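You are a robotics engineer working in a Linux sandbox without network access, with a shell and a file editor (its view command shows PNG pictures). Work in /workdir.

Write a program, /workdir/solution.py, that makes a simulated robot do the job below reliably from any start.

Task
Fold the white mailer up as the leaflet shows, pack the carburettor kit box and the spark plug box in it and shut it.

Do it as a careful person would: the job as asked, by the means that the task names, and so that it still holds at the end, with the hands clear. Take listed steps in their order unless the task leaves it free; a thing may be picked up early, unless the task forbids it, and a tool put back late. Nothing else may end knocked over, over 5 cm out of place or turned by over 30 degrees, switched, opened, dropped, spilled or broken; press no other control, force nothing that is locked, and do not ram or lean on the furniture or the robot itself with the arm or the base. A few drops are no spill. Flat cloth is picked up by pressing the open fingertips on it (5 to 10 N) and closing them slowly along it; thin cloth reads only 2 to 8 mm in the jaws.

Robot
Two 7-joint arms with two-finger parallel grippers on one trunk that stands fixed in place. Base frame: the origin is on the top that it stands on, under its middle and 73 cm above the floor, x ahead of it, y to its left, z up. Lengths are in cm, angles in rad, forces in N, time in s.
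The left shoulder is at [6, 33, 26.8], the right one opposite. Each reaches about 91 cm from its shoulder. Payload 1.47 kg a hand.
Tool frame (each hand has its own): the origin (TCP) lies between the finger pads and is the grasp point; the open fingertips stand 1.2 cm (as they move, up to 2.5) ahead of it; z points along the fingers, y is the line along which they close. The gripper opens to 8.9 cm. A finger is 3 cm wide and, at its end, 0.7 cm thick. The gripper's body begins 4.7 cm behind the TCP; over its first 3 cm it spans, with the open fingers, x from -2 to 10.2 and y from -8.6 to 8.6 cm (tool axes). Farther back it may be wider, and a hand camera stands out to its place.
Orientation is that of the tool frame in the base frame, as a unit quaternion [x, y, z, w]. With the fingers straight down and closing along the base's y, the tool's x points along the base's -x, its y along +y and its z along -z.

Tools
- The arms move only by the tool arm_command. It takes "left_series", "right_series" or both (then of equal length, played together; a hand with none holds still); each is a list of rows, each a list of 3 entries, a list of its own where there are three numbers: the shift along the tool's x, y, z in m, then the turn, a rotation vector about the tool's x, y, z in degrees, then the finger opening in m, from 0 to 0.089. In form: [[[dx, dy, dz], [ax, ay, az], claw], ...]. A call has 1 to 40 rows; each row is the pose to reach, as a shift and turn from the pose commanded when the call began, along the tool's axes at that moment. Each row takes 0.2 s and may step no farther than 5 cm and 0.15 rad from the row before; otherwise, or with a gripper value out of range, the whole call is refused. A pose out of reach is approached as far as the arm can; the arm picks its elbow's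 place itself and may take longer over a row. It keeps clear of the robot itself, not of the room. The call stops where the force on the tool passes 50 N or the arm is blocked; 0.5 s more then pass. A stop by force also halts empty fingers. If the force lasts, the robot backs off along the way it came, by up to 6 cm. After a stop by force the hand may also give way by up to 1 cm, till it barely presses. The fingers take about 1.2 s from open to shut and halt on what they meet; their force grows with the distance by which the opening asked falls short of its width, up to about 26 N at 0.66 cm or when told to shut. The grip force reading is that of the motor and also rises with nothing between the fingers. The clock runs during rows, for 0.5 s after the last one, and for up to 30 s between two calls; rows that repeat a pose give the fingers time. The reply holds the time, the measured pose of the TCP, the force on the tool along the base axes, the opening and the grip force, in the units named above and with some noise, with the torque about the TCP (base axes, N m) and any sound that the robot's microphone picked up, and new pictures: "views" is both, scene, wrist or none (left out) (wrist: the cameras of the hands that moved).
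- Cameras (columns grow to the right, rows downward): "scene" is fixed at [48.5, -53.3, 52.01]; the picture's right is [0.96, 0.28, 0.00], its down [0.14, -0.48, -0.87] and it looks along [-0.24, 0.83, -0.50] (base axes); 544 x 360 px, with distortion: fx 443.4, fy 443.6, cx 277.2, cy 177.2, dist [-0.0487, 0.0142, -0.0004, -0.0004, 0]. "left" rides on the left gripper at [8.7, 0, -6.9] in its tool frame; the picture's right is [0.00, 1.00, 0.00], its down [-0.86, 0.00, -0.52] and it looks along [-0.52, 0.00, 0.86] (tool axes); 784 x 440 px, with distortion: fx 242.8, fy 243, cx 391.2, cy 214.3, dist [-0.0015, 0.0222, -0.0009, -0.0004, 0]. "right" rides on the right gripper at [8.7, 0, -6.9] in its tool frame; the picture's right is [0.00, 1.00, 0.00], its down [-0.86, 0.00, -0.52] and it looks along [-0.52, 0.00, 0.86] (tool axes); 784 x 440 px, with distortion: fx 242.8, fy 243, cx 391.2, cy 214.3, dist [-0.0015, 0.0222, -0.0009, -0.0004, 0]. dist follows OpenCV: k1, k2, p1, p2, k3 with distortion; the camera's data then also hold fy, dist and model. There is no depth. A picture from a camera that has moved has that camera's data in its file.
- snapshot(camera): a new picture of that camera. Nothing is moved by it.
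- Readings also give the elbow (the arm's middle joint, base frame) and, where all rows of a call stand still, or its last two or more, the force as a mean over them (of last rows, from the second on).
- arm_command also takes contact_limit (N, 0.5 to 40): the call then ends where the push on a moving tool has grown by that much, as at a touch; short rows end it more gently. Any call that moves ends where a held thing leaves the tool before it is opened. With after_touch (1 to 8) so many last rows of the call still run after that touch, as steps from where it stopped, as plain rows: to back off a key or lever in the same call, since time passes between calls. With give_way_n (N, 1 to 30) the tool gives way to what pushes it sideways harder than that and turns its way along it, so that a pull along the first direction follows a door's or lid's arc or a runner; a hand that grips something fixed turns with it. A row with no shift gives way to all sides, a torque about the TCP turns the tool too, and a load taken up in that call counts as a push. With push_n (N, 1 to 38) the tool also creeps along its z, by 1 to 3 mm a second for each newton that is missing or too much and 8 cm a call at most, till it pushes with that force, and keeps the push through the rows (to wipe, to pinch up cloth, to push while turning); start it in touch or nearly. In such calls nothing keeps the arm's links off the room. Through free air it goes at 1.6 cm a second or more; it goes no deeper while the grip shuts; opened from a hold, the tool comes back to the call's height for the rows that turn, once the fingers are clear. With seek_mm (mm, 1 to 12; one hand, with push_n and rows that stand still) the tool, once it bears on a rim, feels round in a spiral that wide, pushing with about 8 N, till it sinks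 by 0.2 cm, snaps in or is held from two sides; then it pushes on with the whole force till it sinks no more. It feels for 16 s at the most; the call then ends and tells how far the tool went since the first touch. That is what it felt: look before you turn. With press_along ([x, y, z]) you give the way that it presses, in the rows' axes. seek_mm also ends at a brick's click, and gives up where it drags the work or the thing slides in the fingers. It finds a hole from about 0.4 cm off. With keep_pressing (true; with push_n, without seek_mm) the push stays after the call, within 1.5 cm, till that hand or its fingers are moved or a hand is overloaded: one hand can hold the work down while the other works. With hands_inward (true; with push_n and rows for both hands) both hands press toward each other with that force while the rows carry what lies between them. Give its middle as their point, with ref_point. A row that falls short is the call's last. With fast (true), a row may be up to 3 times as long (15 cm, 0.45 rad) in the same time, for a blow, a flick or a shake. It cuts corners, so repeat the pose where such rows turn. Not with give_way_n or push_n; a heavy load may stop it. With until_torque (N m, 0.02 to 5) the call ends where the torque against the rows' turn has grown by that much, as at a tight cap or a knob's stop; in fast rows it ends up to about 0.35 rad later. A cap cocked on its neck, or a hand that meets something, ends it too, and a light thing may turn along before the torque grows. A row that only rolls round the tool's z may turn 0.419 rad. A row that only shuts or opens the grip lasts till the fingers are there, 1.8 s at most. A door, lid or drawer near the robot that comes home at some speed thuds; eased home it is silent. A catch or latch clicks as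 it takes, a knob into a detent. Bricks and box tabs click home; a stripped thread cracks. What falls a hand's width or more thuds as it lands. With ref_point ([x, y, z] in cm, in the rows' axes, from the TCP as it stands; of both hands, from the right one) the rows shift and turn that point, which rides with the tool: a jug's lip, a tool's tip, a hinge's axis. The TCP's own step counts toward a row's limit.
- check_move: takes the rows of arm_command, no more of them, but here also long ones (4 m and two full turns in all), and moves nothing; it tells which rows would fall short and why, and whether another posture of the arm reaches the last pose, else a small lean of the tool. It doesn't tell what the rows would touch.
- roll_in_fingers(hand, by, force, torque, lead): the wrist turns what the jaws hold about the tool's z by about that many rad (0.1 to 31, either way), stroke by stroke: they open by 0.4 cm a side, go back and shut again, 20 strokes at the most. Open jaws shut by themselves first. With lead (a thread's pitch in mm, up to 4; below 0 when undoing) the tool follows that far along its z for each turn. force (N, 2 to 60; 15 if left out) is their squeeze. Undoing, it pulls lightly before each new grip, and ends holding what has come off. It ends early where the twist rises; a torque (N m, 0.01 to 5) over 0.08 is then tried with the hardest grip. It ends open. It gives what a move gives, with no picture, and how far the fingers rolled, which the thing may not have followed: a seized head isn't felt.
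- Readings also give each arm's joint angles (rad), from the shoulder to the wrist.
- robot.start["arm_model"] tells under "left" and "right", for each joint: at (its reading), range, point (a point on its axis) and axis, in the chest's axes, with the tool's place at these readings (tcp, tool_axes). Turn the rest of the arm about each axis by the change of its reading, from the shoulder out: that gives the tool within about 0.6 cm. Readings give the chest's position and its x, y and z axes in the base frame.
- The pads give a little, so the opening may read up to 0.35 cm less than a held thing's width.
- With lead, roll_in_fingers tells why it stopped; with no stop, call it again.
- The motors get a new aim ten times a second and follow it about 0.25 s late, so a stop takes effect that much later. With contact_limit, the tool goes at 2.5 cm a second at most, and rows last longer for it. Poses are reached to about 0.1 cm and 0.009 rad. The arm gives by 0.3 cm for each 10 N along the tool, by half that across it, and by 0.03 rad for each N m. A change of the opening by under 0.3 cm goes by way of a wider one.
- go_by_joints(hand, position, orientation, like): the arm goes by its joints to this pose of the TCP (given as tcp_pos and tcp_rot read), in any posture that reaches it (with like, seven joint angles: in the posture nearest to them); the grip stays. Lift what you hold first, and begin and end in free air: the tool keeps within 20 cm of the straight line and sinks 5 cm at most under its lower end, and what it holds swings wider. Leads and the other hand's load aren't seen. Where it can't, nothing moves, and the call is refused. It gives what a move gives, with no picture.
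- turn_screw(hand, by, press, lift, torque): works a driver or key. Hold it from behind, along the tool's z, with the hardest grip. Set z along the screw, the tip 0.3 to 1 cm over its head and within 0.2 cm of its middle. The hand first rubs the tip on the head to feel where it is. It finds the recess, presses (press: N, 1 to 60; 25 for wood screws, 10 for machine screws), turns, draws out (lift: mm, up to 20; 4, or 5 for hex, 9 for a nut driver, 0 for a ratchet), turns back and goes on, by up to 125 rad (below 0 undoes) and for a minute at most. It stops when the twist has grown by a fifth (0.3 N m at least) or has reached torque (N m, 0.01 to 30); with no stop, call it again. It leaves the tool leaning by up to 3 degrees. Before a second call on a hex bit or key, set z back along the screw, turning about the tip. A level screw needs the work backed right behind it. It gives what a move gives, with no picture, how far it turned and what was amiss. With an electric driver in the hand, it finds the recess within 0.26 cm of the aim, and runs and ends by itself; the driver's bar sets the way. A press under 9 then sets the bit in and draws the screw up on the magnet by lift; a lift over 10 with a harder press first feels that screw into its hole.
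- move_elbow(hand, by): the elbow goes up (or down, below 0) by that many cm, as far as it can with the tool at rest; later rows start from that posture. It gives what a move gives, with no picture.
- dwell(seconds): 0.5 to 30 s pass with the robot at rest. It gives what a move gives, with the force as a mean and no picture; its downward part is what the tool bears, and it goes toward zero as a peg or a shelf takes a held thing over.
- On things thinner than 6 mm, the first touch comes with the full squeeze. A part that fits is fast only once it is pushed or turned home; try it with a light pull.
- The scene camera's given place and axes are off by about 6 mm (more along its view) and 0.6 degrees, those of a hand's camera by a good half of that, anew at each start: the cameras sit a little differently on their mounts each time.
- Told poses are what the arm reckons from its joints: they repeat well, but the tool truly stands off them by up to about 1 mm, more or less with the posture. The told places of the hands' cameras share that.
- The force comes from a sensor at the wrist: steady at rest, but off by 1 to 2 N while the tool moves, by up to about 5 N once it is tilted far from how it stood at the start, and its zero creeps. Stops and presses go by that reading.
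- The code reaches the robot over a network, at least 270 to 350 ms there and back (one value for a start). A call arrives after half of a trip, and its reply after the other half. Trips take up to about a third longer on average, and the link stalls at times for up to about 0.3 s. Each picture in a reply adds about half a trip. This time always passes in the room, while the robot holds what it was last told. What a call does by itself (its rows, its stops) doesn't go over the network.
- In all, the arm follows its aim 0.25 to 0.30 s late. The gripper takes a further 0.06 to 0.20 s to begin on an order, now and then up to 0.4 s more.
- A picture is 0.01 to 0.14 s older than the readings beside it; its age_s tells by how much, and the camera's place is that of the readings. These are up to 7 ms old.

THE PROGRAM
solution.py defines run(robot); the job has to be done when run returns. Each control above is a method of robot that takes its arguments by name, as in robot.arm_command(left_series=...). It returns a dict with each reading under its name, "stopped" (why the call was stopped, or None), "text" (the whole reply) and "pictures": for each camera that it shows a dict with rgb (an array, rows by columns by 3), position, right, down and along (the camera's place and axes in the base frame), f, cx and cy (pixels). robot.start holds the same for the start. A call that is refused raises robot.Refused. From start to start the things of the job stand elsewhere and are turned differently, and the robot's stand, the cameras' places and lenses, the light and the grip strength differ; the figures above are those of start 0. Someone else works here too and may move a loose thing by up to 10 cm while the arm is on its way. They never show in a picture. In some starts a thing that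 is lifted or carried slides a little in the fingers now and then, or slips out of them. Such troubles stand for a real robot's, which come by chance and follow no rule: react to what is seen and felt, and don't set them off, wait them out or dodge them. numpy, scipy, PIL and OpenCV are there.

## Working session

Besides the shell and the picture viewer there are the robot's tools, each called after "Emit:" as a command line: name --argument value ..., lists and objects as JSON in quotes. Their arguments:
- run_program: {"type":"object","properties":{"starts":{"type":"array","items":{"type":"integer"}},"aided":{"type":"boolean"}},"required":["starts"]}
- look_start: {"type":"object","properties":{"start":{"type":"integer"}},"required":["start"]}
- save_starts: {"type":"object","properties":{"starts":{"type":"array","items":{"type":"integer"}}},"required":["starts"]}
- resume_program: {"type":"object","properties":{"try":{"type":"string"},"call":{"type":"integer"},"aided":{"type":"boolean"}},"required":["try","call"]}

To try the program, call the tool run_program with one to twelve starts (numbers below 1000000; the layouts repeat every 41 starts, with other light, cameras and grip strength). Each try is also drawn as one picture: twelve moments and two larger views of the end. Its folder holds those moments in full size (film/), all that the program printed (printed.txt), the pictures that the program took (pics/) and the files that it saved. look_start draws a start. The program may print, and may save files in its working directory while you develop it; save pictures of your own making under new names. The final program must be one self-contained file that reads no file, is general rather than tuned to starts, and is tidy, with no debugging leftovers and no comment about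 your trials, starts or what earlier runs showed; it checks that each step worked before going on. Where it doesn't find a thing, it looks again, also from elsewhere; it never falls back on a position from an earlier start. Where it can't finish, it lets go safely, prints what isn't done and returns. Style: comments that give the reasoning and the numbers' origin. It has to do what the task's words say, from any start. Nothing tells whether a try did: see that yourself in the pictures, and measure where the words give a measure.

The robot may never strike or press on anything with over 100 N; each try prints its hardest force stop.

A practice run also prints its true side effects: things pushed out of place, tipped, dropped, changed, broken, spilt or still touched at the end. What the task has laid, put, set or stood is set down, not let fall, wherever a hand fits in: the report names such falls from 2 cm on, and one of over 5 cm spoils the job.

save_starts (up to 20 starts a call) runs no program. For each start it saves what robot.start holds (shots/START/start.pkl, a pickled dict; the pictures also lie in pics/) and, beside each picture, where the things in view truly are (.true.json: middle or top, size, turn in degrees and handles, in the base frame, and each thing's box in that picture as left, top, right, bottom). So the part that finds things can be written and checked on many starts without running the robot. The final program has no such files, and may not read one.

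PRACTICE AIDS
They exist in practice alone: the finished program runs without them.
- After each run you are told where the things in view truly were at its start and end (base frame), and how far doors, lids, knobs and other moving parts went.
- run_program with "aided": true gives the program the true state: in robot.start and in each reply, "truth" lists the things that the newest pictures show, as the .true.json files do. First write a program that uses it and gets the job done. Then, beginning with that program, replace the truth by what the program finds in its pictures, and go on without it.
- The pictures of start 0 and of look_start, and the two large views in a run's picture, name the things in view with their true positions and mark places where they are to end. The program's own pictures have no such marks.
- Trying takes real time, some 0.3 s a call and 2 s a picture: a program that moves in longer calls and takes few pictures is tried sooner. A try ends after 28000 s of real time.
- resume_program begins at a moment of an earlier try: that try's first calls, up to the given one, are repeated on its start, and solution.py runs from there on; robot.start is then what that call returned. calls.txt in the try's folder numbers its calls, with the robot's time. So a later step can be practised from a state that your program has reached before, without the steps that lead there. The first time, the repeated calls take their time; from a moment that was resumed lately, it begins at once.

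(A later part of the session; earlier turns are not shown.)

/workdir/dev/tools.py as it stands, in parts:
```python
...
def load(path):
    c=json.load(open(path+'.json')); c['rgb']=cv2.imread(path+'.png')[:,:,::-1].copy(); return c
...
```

```bash
cd /workdir; ls; ls dev; wc -l dev/*.py; cat dev/base.py
```

```text
dev
pics
runs
shots
solution.py
start0
base.py
c1.py
e1.py
e2.py
e3.py
e4.py
e5.py
e6.py
e7.py
e8.py
geo.py
mont.py
st.py
tools.py
  109 dev/base.py
   12 dev/c1.py
   13 dev/e1.py
   13 dev/e2.py
   23 dev/e3.py
   16 dev/e4.py
   19 dev/e5.py
   18 dev/e6.py
   31 dev/e7.py
   22 dev/e8.py
   82 dev/geo.py
   14 dev/mont.py
   14 dev/st.py
   15 dev/tools.py
  401 total
import numpy as np, cv2, pickle, json, time
from scipy.spatial.transform import Rotation as Rot

def unit(v):
    v=np.asarray(v,float); return v/np.linalg.norm(v)
def frame(z,x):
    z=unit(z); x=np.asarray(x,float); x=unit(x-z*(x@z)); return np.column_stack([x,np.cross(z,x),z])
def rot(axis,deg): return Rot.from_rotvec(unit(axis)*np.radians(deg)).as_matrix()
DOWN=frame([0,0,-1],[-1,0,0])
class Bot:
    def __init__(s,robot):
        s.robot=robot; s.last=robot.start; s.cmd={}; s.claw={}
        for h in('left','right'):
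            s.sync(h); s.claw[h]=min(8.9,s.last[h+'_opening'])
    def pose(s,h): return np.array(s.last[h+'_tcp_pos'],float),Rot.from_quat(s.last[h+'_tcp_rot']).as_matrix()
    def sync(s,h): s.cmd[h]=s.pose(h)
    def rows(s,h,poses):
        p0,R0=s.cmd[h]
        return [[(R0.T@(p-p0)/100).tolist(),Rot.from_matrix(R0.T@R).as_rotvec(degrees=True).tolist(),float(np.clip(c/100,0,0.089))] for p,R,c in poses]
    def interp(s,h,ways,step=4.0,astep=0.13):
        p0,R0=s.cmd[h]; c0=s.claw[h]; out=[]
        for w in ways:
            p=p0 if w[0] is None else np.asarray(w[0],float); R=R0 if len(w)<2 or w[1] is None else w[1]; c=c0 if len(w)<3 or w[2] is None else w[2]
            rv=Rot.from_matrix(R0.T@R).as_rotvec()
            n=max(1,int(np.ceil(np.linalg.norm(p-p0)/step)),int(np.ceil(np.linalg.norm(rv)/astep)))
            for i in range(1,n+1): out.append((p0+(p-p0)*i/n,R0@Rot.from_rotvec(rv*i/n).as_matrix(),c))
            p0,R0,c0=p,R,c
        return out
    def play(s,paths,**kw):
        n=max(len(v) for v in paths.values())
        paths={h:v+[v[-1]]*(n-len(v)) for h,v in paths.items()}
        views=kw.pop('views',None)
        for i in range(0,n,40):
            if i==0: s.todo=paths
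            a={h+'_series':s.rows(h,v[i:i+40]) for h,v in paths.items()}
            if views and i+40>=n: a['views']=views
            r=s.robot.arm_command(**a,**kw); s.last=r
            for h,v in paths.items():
                e=v[i:i+40][-1]; s.cmd[h]=(e[0],e[1]); s.claw[h]=e[2]
                if r['stopped'] or 'push_n' in kw or 'give_way_n' in kw: s.sync(h)
                elif np.linalg.norm(s.pose(h)[0]-e[0])>1.2: print('SHORT',h,np.round(s.pose(h)[0]-e[0],1)); s.sync(h)
            if r['stopped'] and 'held thing left' in r['stopped']:
                import re
                k=i+int(re.search(r'row (\d+)',r['stopped']).group(1)); print('RESUME',k)
                return s.play({h:s.interp(h,v[min(k-1,n-1):]) for h,v in paths.items()},views=views,**kw)
            if r['stopped']:
                if 'as much as was asked' not in r['stopped']: print('STOP',r['stopped'][:90])
                break
        return r
    def go(s,h,*ways,step=4.0,astep=0.13,**kw):
        return s.play({h:s.interp(h,ways,step,astep)},**kw)
    def snap(s,cam):
        r=s.robot.snapshot(camera=cam); return r['pictures'][cam]
    def rep(s,h,tag=''):
        r=s.last; p,R=s.pose(h); pc,Rc=s.cmd[h]
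        print(tag,h,'t',r['t'],'p',p,'err',np.round(p-pc,2),'aerr',round(np.degrees(Rot.from_matrix(Rc.T@R).magnitude()),1),'F',r[h+'_contact_force'],'open',r[h+'_opening'],'q',r[h+'_joint angles'])
    def joints(s,h,p,R,elbow=0.0,claw=None):
        q=ik(s.robot.start['arm_model'][h],h,np.asarray(p,float),R)
        s.last=s.robot.go_by_joints(hand=h,position=[float(x) for x in p],orientation=Rot.from_matrix(R).as_quat().tolist(),like=[float(x) for x in q])
        s.cmd[h]=(np.asarray(p,float),R)
        if s.last['stopped']: print('STOP',s.last['stopped']); s.sync(h)
def fk(m,q):
    R=np.eye(3); t=np.array([0,0,26.8]); pts=[]; ax=[]
    for a,p,d in zip(m['axis'],m['point'],np.asarray(q)-m['at']):
        a=unit(a); p=np.array(p); pts.append(R@p+t); ax.append(R@a)
        Q=Rot.from_rotvec(a*d).as_matrix(); t=R@(p-Q@p)+t; R=R@Q
    return R@np.array(m['tcp'])+t,R@np.array(m['tool_axes']).T,np.array(pts),np.array(ax)
def ik(m,h,p,R,q0=None):
    sg=1 if h=='right' else -1
    az=np.arctan2(p[1]+33*sg,p[0]-6)
    a1=az*m['axis'][0][2]
    q=np.array([a1,-0.2,0,2.0,0,1.3,0]) if q0 is None else np.array(q0,float)
    if q0 is None:
        best=max(np.linspace(-3,3,25),key=lambda a:np.trace(fk(m,[*q[:6],a])[1].T@R)); q[6]=best
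    for i in range(80):
        pp,RR,pts,ax=fk(m,q)
        e=np.r_[(p-pp)/30,Rot.from_matrix(R@RR.T).as_rotvec()]
        J=np.vstack([np.cross(ax,pp-pts).T/30,ax.T]); Ji=J.T@np.linalg.inv(J@J.T+1e-3*np.eye(6))
        g=np.zeros(7); g[2]=-0.3*q[2]; g[4]=-0.1*q[4]
        d=Ji@e+(np.eye(7)-Ji@J)@g; q=q+d*min(1,0.3/max(1e-9,np.abs(d).max()))
    q[6]=(q[6]+np.pi)%(2*np.pi)-np.pi
    return q
def tip(w):
    return 1.2+np.sqrt(5.5**2-(3.5465-(8.9-w)/2)**2)-4.204
Z=np.array([0,0,1.0])
def truth(r):
    return {t['name'].replace('white mailer','').strip() or 'base':t for t in r.get('truth',[])}
def angles(r,tag=''):
    T=truth(r)
    sh=lambda n:''.join(w[0] for w in n.split()) if n!='lid' else 'lid'
    print(tag,'|',' '.join(f"{sh(n)}={t['now']:.0f}" for n,t in T.items() if 'now' in t and abs(t['now'])>0.4),'|',*( [T['base']['centre'],T['base']['yaw'],'tilt',T['base']['tilt']] if 'base' in T else []))
class Frame:
    def __init__(s,o,yaw):
        a=np.radians(yaw); s.o=np.array([o[0],o[1],0.]); s.R=np.array([[np.sin(a),np.cos(a),0],[-np.cos(a),np.sin(a),0],[0,0,1]])
    def at(s,tipm,Rm,w=0,claw=None):
        """pose whose fingertip middle is at tipm (mailer frame)"""
        R=s.R@Rm; return (s.o+s.R@np.asarray(tipm,float)-R[:,2]*tip(w),R,w if claw is None else claw)
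    def inv(s,b,h):
        p,R=b.pose(h); return s.R.T@(p+R[:,2]*tip(b.last[h+'_opening'])-s.o)
def hand(cam_deg,lean_deg=0,lean_dir=0):
    """fingers down, camera toward cam_deg, wrist leaning toward lean_dir by lean_deg"""
    c=np.radians(cam_deg); d=np.radians(lean_dir)
    return rot([-np.sin(d),np.cos(d),0],lean_deg)@frame([0,0,-1],[np.cos(c),np.sin(c),0])
def show(b,M,h,tag=''):
    r=b.last; print(tag,h,'t',r['t'],'tip',np.round(M.inv(b,h),2),'F',np.round(M.R.T@np.array(r[h+'_contact_force']),1),'w',r[h+'_opening'],('SOUND '+str(r['sound'])) if r.get('sound') else '')
def dirv(a): return np.array([np.cos(np.radians(a)),0,np.sin(np.radians(a))])
def steps(a,b,d): return np.linspace(a,b,int(np.ceil(abs(b-a)/d))+1)[1:]
def boxframe(r):
    t=truth(r)['base']; return Frame(t['centre'],t['yaw'])
```

```bash
cd /workdir; cat dev/st.py dev/e7.py dev/e8.py; cat dev/geo.py
```

```text
HOLD={1:'right',-1:'left'}; WORK={1:'left',-1:'right'}
def wallpose(M,v,phi,cam,lift=0,w=0.3,claw=0,r=2.9):
    return M.at(np.array([5.15,v,.15+lift])+r*dirv(phi),hand(cam,90-phi,0),w,claw)
def support(Rm,n,w=0):
    """how far the shut fingertip reaches along n from its middle"""
    return 1.5*abs(n@Rm[:,0])+0.65*abs(n@Rm[:,1])
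def ear_path(M,s,front,wall,H,top=122,d=3.3,along=2.6):
    f=1 if front else -1
    up=dirv(wall)*[f,1,1]; n=dirv(wall+90)*[f,1,1]; V=np.array([0,s,0.]); o=np.array([5.15*f,8.95*s,.15])+along*up
    out=[]
    for e in np.radians(np.r_[-12,steps(-12,top,14)]):
        E=np.cos(e)*V+np.sin(e)*n; N=np.sin(e)*V-np.cos(e)*n
        out.append(M.at(o+d*E+N*(0.15+support(H,N)),H))
    return out
def dirv(a): return np.array([np.cos(np.radians(a)),0,np.sin(np.radians(a))])
def run(robot):
    b=Bot(robot); M=Frame([30.9,1.8],87); A='right'; B='left'; v=4
    HB=hand(270,35,180)
    b.go(A,(None,None,4.0))
    b.joints(A,*M.at([12,v,20],hand(90))[:2])
    b.go(B,(None,None,0))
    b.joints(B,*M.at([-12,8,15],HB)[:2])
    b.go(B,M.at([-9.5,v,3],HB),M.at([-9.5,v,1.2],HB),(None,))
    r=b.go(B,M.at([-9.5,v,-0.05],HB),(None,),(None,),step=.3); show(b,M,B,'press')
    w=4.0; hb=np.array([-5.15,v,.12])
    def pose(c,lean,w=4.0):
        return M.at(np.asarray(c)-dirv(-lean)*w/2,hand(90,lean,0),w)
    b.go(A,pose([12.3,v,3],5),pose([12.3,v,.6],5),(None,))
    r=b.go(A,pose([12.3,v,.1],5),(None,),step=.3); show(b,M,A,'down')
    rad=16.15
    r=b.go(A,pose(hb+rad*dirv(0),5),(None,),(None,),step=.3); show(b,M,A,'push')
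    t0=0
    for th in (5,11,18,26,35,45):
        N=(M.R.T@np.array(r[A+'_contact_force']))@dirv(t0); r0=rad; rad+=np.clip((N-8)*.06,-.25,.2)-.05
        r=b.go(A,*[pose(hb+(r0+(rad-r0)*min(1,2*f))*dirv(t0+(th-t0)*f),5) for f in (.25,.5,.75,1)],step=.7,views='wrist'); show(b,M,A,f'{th} {rad:.2f}'); angles(r); t0=th
    show(b,M,B)
    r=b.go(A,pose(hb+rad*dirv(36),5),pose(hb+(rad+.2)*dirv(28),5),pose(hb+18*dirv(25),5),(None,),views='both'); angles(r,'released')
    th=truth(r)['back wall']['now']; v=-4.5; hb[1]=v
    b.go(A,pose(hb+19*dirv(th),30),pose(hb+18*dirv(th-10),30),pose(hb+15.6*dirv(th-10),30))
    t0=th-10
    for th in (45,60,75,90,100,110):
        ts=np.linspace(t0,th,6)[1:]
        r=b.go(A,*[pose(hb+15.2*dirv(t),np.interp(t,[30,100],[30,10])) for t in ts],views='wrist'); show(b,M,A,th); angles(r); t0=th
    show(b,M,B)
    r=b.go(A,*[pose(hb+15.2*dirv(t),10) for t in (100,90,80,75)],views='both'); angles(r,'released')
def run(robot):
    b=Bot(robot); M=Frame([30.8,1.7],87); A='right'; B='left'; v=-4.5
    hb=np.array([-5.15,v,.15])
    def pinch(M,th,phi,w=0.3,claw=0):
        return M.at(hb+10.3*dirv(th)+2.9*dirv(phi),hand(90,90-phi,0),w,claw)
    b.go(A,pinch(M,95,90,4,4),pinch(M,90,90,4,4),pinch(M,90,90),(None,))
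    HB=hand(270,35,180)
    b.go(B,M.at([-13,6,6],HB),M.at([-12,16,16],hand(300,15,180)),M.at([-2,27,16],hand(0,10,0)))
    M=Frame([36,0],90)
    b.go(A,pinch(M,90,90),*[pinch(M,t,max(t,55)) for t in steps(90,0,7)])
    M=Frame([29,-2],90)
    r=b.go(A,pinch(M,0,55),*[pinch(M,0,p) for p in steps(55,112,7)],(None,),(None,),*[pinch(M,0,p) for p in steps(112,90,7)],views='both'); show(b,M,A,'front'); angles(r)
    s=1; H=hand(0,45,90)
    P=ear_path(M,s,True,90,H)
    b.go(B,M.at([9,18,10],H),P[0]); 
    r=b.go(B,*P[1:6],views='both'); show(b,M,B); angles(r)
    r=b.go(B,*P[6:],(None,),(None,),views='both'); show(b,M,B,'front ear'); angles(r)
    P=ear_path(M,s,False,58,H)
    r=b.go(B,M.at([1,17,6],H),M.at([-9,17,4],H),P[0],views='both'); show(b,M,B); angles(r)
    r=b.go(B,*P[1:6],views='both'); show(b,M,B); angles(r)
    r=b.go(B,*P[6:],(None,),(None,),views='both'); show(b,M,B,'back ear'); angles(r)
    r=b.go(B,M.at([0,17,6],H),M.at([0,26,6],H),views='both'); show(b,M,B); angles(r)
# offline clearance checker
from base import *
AM=pickle.load(open('/workdir/shots/0/start.pkl','rb'))['arm_model']
def boxpts(lo,hi,s=0.8):
    g=[np.linspace(l,h,max(2,int((h-l)/s)+1)) for l,h in zip(lo,hi)]
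    P=np.stack(np.meshgrid(*g,indexing='ij'),-1).reshape(-1,3)
    return P[((P==np.array(lo))|(P==np.array(hi))).any(1)]
def parts(w):
    t=tip(w); B=[];C=[]
    for s in(1,-1):
        y=sorted([s*w/2,s*(w/2+.65)]); B.append(('finger',[-1.5,y[0],t-4],[1.5,y[1],t]))
        y=sorted([s*w/2,s*(w/2+1.25)]); B.append(('finger',[-.8,y[0],t-5],[.8,y[1],t-1]))
        K=[0,s*(4.6+3.4*w/8.9),-4.3-2.4*(w/8.9)**2]
        C.append(('link',[0,s*(w/2+1),t-4.5],K,.7)); C.append(('link',K,[0,s*4,-8.5],.7))
        for x in(-.7,.7): C.append(('link',[x,s*(w/2+.9),t-4.7],[x,s*2,-7],.65))
    B+=[('body',[-2.8,-5.1,-9],[2.8,5.1,-4.6]),('body',[-3.6,-4.8,-15],[3.6,4.8,-9]),('block',[-5.7,-1.7,-11.8],[-3,1.7,-8])]
    C+=[('cam',[9.1,0,-8.1],[9.1,0,-8.1],2.0),('cam',[9.1,0,-8.1],[3.5,0,-12],.7),('wrist',[0,0,-17],[0,0,-27],3.9)]
    return B,C
def segd(P,a,b):
    a=np.array(a,float);b=np.array(b,float);d=b-a;t=np.clip((P-a)@d/max(d@d,1e-9),0,1);return np.linalg.norm(P-a-t[:,None]*d,axis=1)
class Arm:
    def __init__(s,h,pose,q0=None):
        s.h=h; s.p,s.R,s.w=pose; s.q=ik(AM[h],h,s.p,s.R,q0)
        p,R,pts,ax=fk(AM[h],s.q); s.err=np.linalg.norm(p-s.p)+10*Rot.from_matrix(R.T@s.R).magnitude()
        rg=np.array(AM[h]['range']); s.lim=np.minimum(s.q-rg[:,0],rg[:,1]-s.q)
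        s.B,C=parts(s.w); s.C=[(n,s.p+s.R@a,s.p+s.R@b,r) for n,a,b,r in C]
        s.C+=[('wrist',pts[4],s.p-s.R[:,2]*24,5.0),('fore',pts[3],pts[4],6.0),('upper',pts[1],pts[2],6.5),('upper',pts[2],pts[3],6.5)]
        s.col=(pts[0]*[1,1,0],pts[0])
    def dist(s,P,skip=()):
        L=(P-s.p)@s.R; out=[]
        for n,lo,hi in s.B:
            d=np.maximum(np.array(lo)-L,L-np.array(hi)); out.append(((np.linalg.norm(np.maximum(d,0),axis=1)+np.minimum(d.max(1),0)),n))
        for n,a,b,r in s.C: out.append((segd(P,a,b)-r,n))
        return [(d,n) for d,n in out if n not in skip]
    def balls(s,skip=()):
        P=[];r=[];N=[]
        for n,lo,hi in s.B:
            if n in skip: continue
            x=s.p+boxpts(lo,hi)@s.R.T; P.append(x); r.append(np.zeros(len(x))); N+=[n]*len(x)
        for n,a,b,rr in s.C:
            if n in skip: continue
            x=np.linspace(a,b,12); P.append(x); r.append(np.full(12,rr)); N+=[n]*12
        return np.vstack(P),np.concatenate(r),N
    def near(s,P,r,N,skip=()):
        d,n,i=min(((d-r).min(),n,(d-r).argmin()) for d,n in s.dist(P,skip)); return round(float(d),1),n+'/'+N[i]
def fixed():
    P=[np.linspace([0,0,0],[0,0,100],80),np.linspace([0,0,0],[0,0,4],3),np.linspace([-7,0,11],[5,0,11],8),np.linspace([6,33,0],[6,33,27],15),np.linspace([6,-33,0],[6,-33,27],15)]
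    r=[1.5,4.5,2.6,6.3,6.3]; N=['pole','pole','bracket','Lbase','Rbase']
    yy,ss=np.meshgrid(np.arange(-18,45,3.),np.linspace(0,1,14)); P.append(np.stack([41+ss.ravel()*13,yy.ravel(),ss.ravel()*27],1)); r.append(0); N.append('leaflet')
    return np.vstack(P),np.concatenate([np.full(len(p),x) for p,x in zip(P,r)]),sum([[n]*len(p) for p,n in zip(P,N)],[])
FIX=fixed()
def polypts(poly,s=0.5):
    poly=np.array(poly,np.float32); lo=poly.min(0); hi=poly.max(0)
    G=[(x,y) for x in np.arange(lo[0],hi[0],s*2) for y in np.arange(lo[1],hi[1],s*2) if cv2.pointPolygonTest(poly,(float(x),float(y)),False)>=0]
    E=[np.linspace(a,b,int(np.linalg.norm(b-a)/s)+2) for a,b in zip(poly,np.roll(poly,1,0))]
    P=np.vstack([np.array(G).reshape(-1,2)]+E); return np.c_[P,np.full(len(P),.15)]
def rect(u0,u1,v0,v1): return [(u0,v0),(u1,v0),(u1,v1),(u0,v1)]
PAN={'base':(None,None,None,rect(-5.15,5.15,-9.3,9.3)),'fw':('base',(5.15,0),(0,-1),rect(5.15,11.45,-8.95,8.95)),'bw':('base',(-5.15,0),(0,1),rect(-11.45,-5.15,-8.95,8.95)),
 'lid':('bw',(-11.45,0),(0,1),rect(-21.4,-11.45,-8.2,8.2)),'tf':('lid',(-21.4,0),(0,1),rect(-27.1,-21.4,-7.7,7.7))}
for s,n in((1,'r'),(-1,'l')):
    PAN[n+'fe']=('fw',(0,8.95*s),(s,0),[(5.4,8.95*s),(5.4,13.6*s),(9.7,13.6*s),(11.2,11.2*s),(11.3,8.95*s)])
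    PAN[n+'be']=('bw',(0,8.95*s),(s,0),[(-5.4,8.95*s),(-5.4,13.6*s),(-9.7,13.6*s),(-11.2,11.2*s),(-11.3,8.95*s)])
    PAN[n+'lw']=('lid',(0,8.2*s),(s,0),[(-11.8,8.2*s),(-12.2,10*s),(-13.6,11.9*s),(-16,13.4*s),(-19,13.4*s),(-20.8,8.2*s)])
    PAN[n+'ow']=('base',(0,9.3*s),(s,0),rect(-5.3,5.3,9.3*s,15.6*s)); PAN[n+'wt']=(n+'ow',(0,15.6*s),(s,0),rect(-4.9,4.9,15.6*s,16.25*s)); PAN[n+'iw']=(n+'wt',(0,16.25*s),(s,0),rect(-4.7,4.7,16.25*s,22.5*s))
PP={k:polypts(v[3]) for k,v in PAN.items()}
def fold(name,P,A):
    while PAN[name][0]:
        par,piv,ax,_=PAN[name]; c=np.array([*piv,.15]); P=(P-c)@rot([*ax,0],A.get(name,0)).T+c; name=par
    return P
def card(M,A,skip=()):
    ks=[k for k in PAN if k not in skip]; P=[fold(k,PP[k],A) for k in ks]
    return M.o+np.vstack(P)@M.R.T,np.full(sum(map(len,P)),.15),sum([[k]*len(p) for k,p in zip(ks,P)],[])
def check(tag,M,A,left=None,right=None,prev={}):
    arms=[Arm(h,p) for h,p in(('left',left),('right',right)) if p is not None]; out=tag
    for a in arms:
        P,r,N=a.balls(('finger',)); 
        own=[i for i,n in enumerate(FIX[2]) if n==a.h[0].upper()+'base']; oth=[i for i in range(len(FIX[2])) if i not in own]
        sub=lambda I:(FIX[0][I],FIX[1][I],[FIX[2][i] for i in I])
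        f=min(a.near(*sub(oth)),a.near(*sub(own),skip=('upper','fore')))
        out+=f"\n   {a.h[0]} q={np.round(a.q,1).tolist()} lim{a.lim.argmin()+1}={a.lim.min():.2f}{' ERR%.1f'%a.err if a.err>.3 else ''} fix={f} card={a.near(*card(M,A),skip=('finger',))} floor={(P[:,2]-r).min():.1f}"
    if len(arms)==2: out+=f" arms={arms[0].near(*arms[1].balls())}"
    print(out)
```

View /workdir/runs/026_start13/film.png

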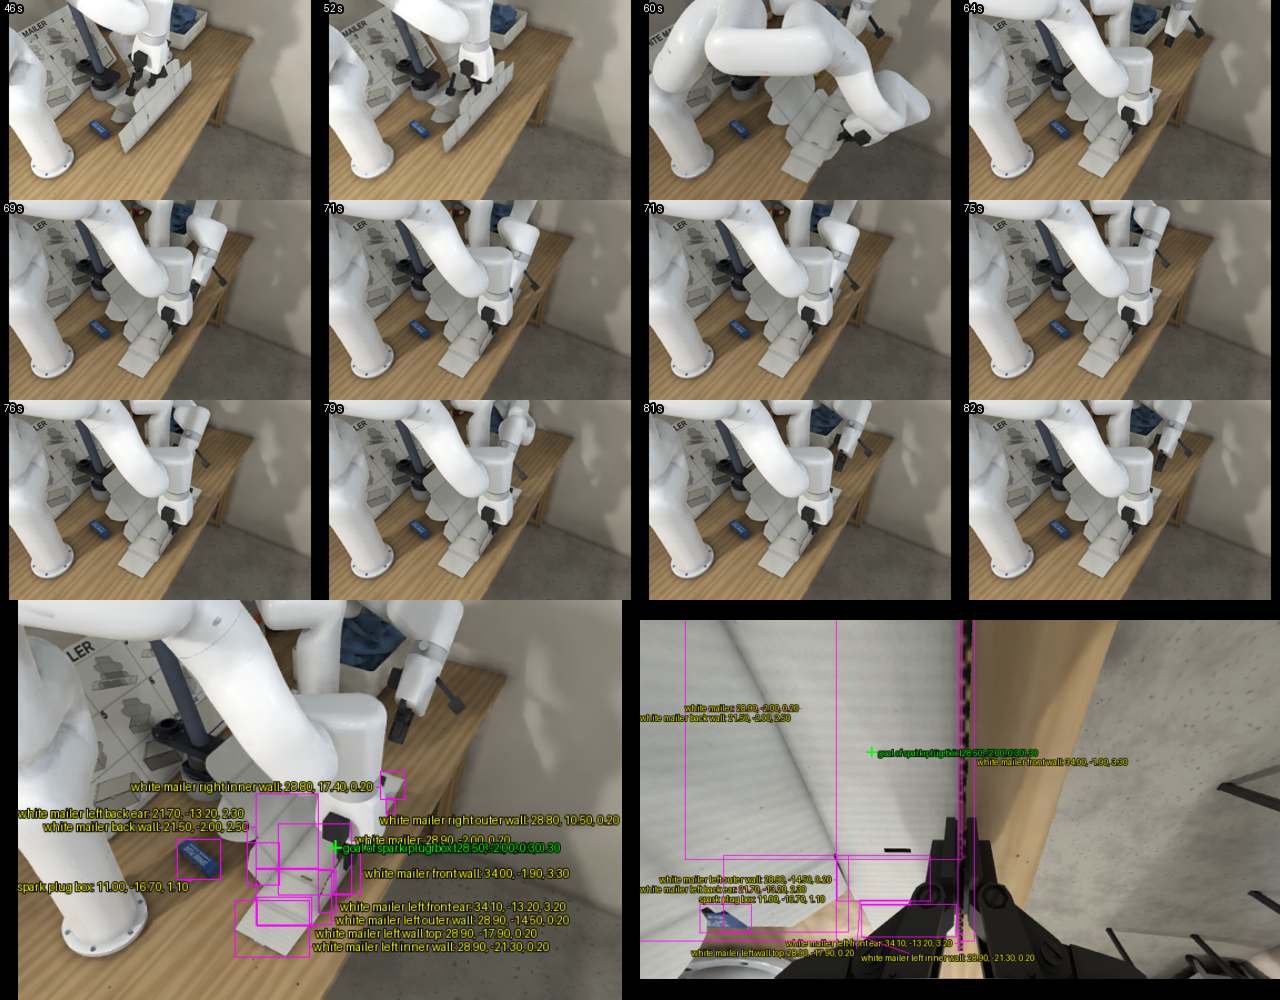

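```bash
cd /workdir; cat runs/026_start13/printed.txt | cut -c1-220; cat runs/026_start13/calls.txt | tail -15 | cut -c1-150; cat dev/tools.py; python - <<'E'
import json,glob
for s in range(41):
    T={}
    for f in glob.glob(f'shots/{s}/pics/*.true.json'):
        d=json.load(open(f)); d=d if isinstance(d,list) else d.get('things',d)
        for t in d: T[t['name']]=t
    m=T.get('white mailer',{}); c=T.get('carburettor kit box',{}); p=T.get('spark plug box',{})
    print(s,m.get('centre',[0,0])[:2],m.get('yaw'),'carb',c.get('centre',[0,0])[:2],c.get('yaw'),'plug',p.get('centre',[0,0])[:2],p.get('yaw'))
E
```

```text
front right t 63.9 tip [ 5.08 -4.49  3.03] F [ 0.3 -0.5  1.4] w 0.29 
 | fw=90 bw=48 | [28.8, -2.0, 0.2] 90.0 tilt 0
 left t 69.0 tip [ 3.27 12.15  2.24] F [1.5 0.9 1. ] w 0.0 
 | rfe=48 fw=89 bw=47 | [28.7, -2.0, 0.2] 91.0 tilt 0
front ear left t 71.5 tip [1.61 8.52 2.17] F [-0.2  2.1  0.8] w 0.0 
 | rfe=118 fw=90 bw=47 | [28.8, -2.0, 0.2] 90.0 tilt 0
SHORT left [2.6 5.3 3. ]
 left t 75.1 tip [-5.78 17.13  4.2 ] F [0.2 0.1 0.7] w 0.0 
 | fw=89 rfe=71 bw=47 | [28.9, -2.0, 0.2] 90.0 tilt 0
SHORT left [-0.8  5.1  0.8]
 left t 76.4 tip [-5.77 17.14  4.2 ] F [-0.   0.2  0.5] w 0.0 
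 | fw=89 rfe=71 bw=47 | [28.9, -2.0, 0.2] 90.0 tilt 0
STOP stopped in row 6 (left hand): the arm was blocked (forearm on something outside); the comm
back ear left t 78.7 tip [-3.65  9.55  3.96] F [0.4 0.1 0.5] w 0.0 
 | fw=90 rfe=71 bw=47 | [28.9, -2.0, 0.2] 90.0 tilt 0
 left t 81.2 tip [ 0.03 25.99  5.96] F [0.3 0.  0.2] w 0.0 
 | fw=89 bw=47 rfe=71 | [28.9, -2.0, 0.2] 90.0 tilt 0
20 42.5 s arm_command
21 44.5 s arm_command
22 46.5 s arm_command
23 48.5 s arm_command
24 51.7 s arm_command
25 55.7 s arm_command
26 59.6 s arm_command
27 63.9 s arm_command
28 67.1 s arm_command
29 69.0 s arm_command
30 71.5 s arm_command
31 75.1 s arm_command
32 76.4 s arm_command
33 78.7 s arm_command
34 81.2 s arm_command
import numpy as np, cv2, json, sys
def load(path):
    c=json.load(open(path+'.json')); c['rgb']=cv2.imread(path+'.png')[:,:,::-1].copy(); return c
def project(c,P):
    P=np.asarray(P,float); d=P-np.array(c['position'])
    z=d@np.array(c['along']); x=d@np.array(c['right'])/z; y=d@np.array(c['down'])/z
    k1,k2,p1,p2,k3=c['dist']; r2=x*x+y*y; f=1+k1*r2+k2*r2*r2+k3*r2**3
    xd=x*f+2*p1*x*y+p2*(r2+2*x*x); yd=y*f+p1*(r2+2*y*y)+2*p2*x*y
    return np.stack([c['f']*xd+c['cx'],c['fy']*yd+c['cy']],-1)
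def ortho(c,o,yaw,ur,vr,res,z=0.3):
    a=np.radians(yaw); U=np.array([np.sin(a),-np.cos(a),0]); V=np.array([np.cos(a),np.sin(a),0])
    uu,vv=np.meshgrid(np.arange(*ur,res),np.arange(*vr,res),indexing='ij')
    P=np.array([o[0],o[1],z])+uu[...,None]*U+vv[...,None]*V
    m=project(c,P).astype('float32')
    return cv2.remap(c['rgb'],m[...,0],m[...,1],cv2.INTER_CUBIC)
0 [24.9, 16.9] 79.0 carb [7.7, 47.9] -175.0 plug [32.9, -6.4] -177.0
1 [26.4, 7.4] 118.0 carb [23.2, 38.8] -95.0 plug [24.5, -28.0] 97.0
2 [26.8, 2.5] 100.0 carb [21.4, 33.0] -119.0 plug [29.9, -39.1] 143.0
3 [20.8, 11.8] 103.0 carb [29.2, 39.2] -174.0 plug [18.9, -26.7] 57.0
4 [28.1, 12.8] 70.0 carb [25.9, 45.0] 24.0 plug [19.9, -16.5] 101.0
5 [27.7, 17.8] 76.0 carb [29.2, 47.1] 120.0 plug [15.5, -20.2] 139.0
6 [15.7, -2.4] 89.0 carb [17.2, 30.4] -77.0 plug [22.5, -37.8] 66.0
7 [21.2, 17.7] 113.0 carb [6.0, 47.3] 47.0 plug [27.4, -18.7] 45.0
8 [22.2, 23.9] 71.0 carb [15.0, 54.4] -94.0 plug [26.9, -7.5] 40.0
9 [25.4, 5.2] 100.0 carb [25.2, 39.4] 109.0 plug [7.0, -17.6] 77.0
10 [14.8, -1.2] -80.0 carb [21.2, -31.5] 37.0 plug [23.3, 43.3] 4.0
11 [21.6, 22.6] 117.0 carb [14.1, 57.1] -40.0 plug [15.2, -14.6] -175.0
12 [25.7, 4.9] 93.0 carb [25.3, 32.6] -18.0 plug [17.1, -28.6] -62.0
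13 [30.9, 1.8] 87.0 carb [17.1, 23.5] 7.0 plug [11.0, -16.7] 167.0
14 [28.6, 19.9] 74.0 carb [4.6, 50.0] -151.0 plug [18.5, -9.6] 7.0
15 [30.8, 9.9] 103.0 carb [22.7, 38.0] -117.0 plug [20.2, -34.0] 32.0
16 [14.6, 13.4] 119.0 carb [22.3, 45.8] -9.0 plug [22.4, -25.6] -13.0
17 [26.6, -1.1] 62.0 carb [31.4, 37.6] -19.0 plug [32.5, -24.4] 121.0
18 [25.1, 11.5] 105.0 carb [23.4, 39.9] 114.0 plug [0, 0] None
19 [20.1, 5.8] 69.0 carb [18.9, 30.2] 46.0 plug [21.3, -26.2] 42.0
20 [21.0, 15.8] 100.0 carb [31.6, 56.8] -19.0 plug [6.4, -18.6] -138.0
21 [21.6, 7.7] 111.0 carb [22.8, 40.3] -17.0 plug [12.3, -21.6] 116.0
22 [22.2, 12.2] 86.0 carb [14.5, 49.8] 30.0 plug [0, 0] None
23 [9.6, 15.1] -82.0 carb [26.8, -1.5] 13.0 plug [6.2, 65.6] 146.0
24 [23.2, 19.5] 55.0 carb [24.8, 44.7] -118.0 plug [9.5, -20.4] -119.0
25 [22.6, 16.9] 121.0 carb [17.9, 48.4] -163.0 plug [22.9, -9.1] 17.0
26 [26.2, 21.4] 64.0 carb [15.9, 46.2] 65.0 plug [17.4, -20.9] -52.0
27 [25.7, 6.8] 129.0 carb [19.9, 34.6] -5.0 plug [16.3, -26.8] -57.0
28 [20.3, 9.1] 122.0 carb [23.8, 29.7] -94.0 plug [19.9, -21.5] 35.0
29 [19.4, -3.2] 91.0 carb [29.0, 36.7] -117.0 plug [34.1, -21.1] 41.0
30 [20.0, 26.6] 103.0 carb [3.9, 53.9] -136.0 plug [17.7, -14.6] -13.0
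31 [23.3, 5.2] 119.0 carb [17.3, 37.9] -52.0 plug [25.9, -34.3] -84.0
32 [22.5, 28.1] 71.0 carb [21.1, 54.7] 125.0 plug [15.1, -0.8] 100.0
33 [21.5, 17.9] 82.0 carb [19.5, 53.9] -68.0 plug [20.3, -18.7] 175.0
34 [20.3, 24.3] 104.0 carb [21.0, 59.3] 94.0 plug [11.8, -10.2] 79.0
35 [15.6, 7.8] 62.0 carb [18.0, 49.0] -85.0 plug [18.8, -28.4] 137.0
36 [29.7, 3.6] 105.0 carb [13.6, 23.1] 115.0 plug [16.3, -26.2] -64.0
37 [22.7, 13.4] 82.0 carb [28.5, 46.0] 134.0 plug [12.2, -19.3] 24.0
38 [15.4, 14.7] -61.0 carb [12.8, -7.5] 166.0 plug [13.7, 61.0] -87.0
39 [20.9, 6.9] 88.0 carb [35.2, 35.0] 178.0 plug [26.0, -21.6] 90.0
40 [20.3, 5.5] 62.0 carb [18.9, 32.7] 99.0 plug [18.1, -20.9] -115.0
```

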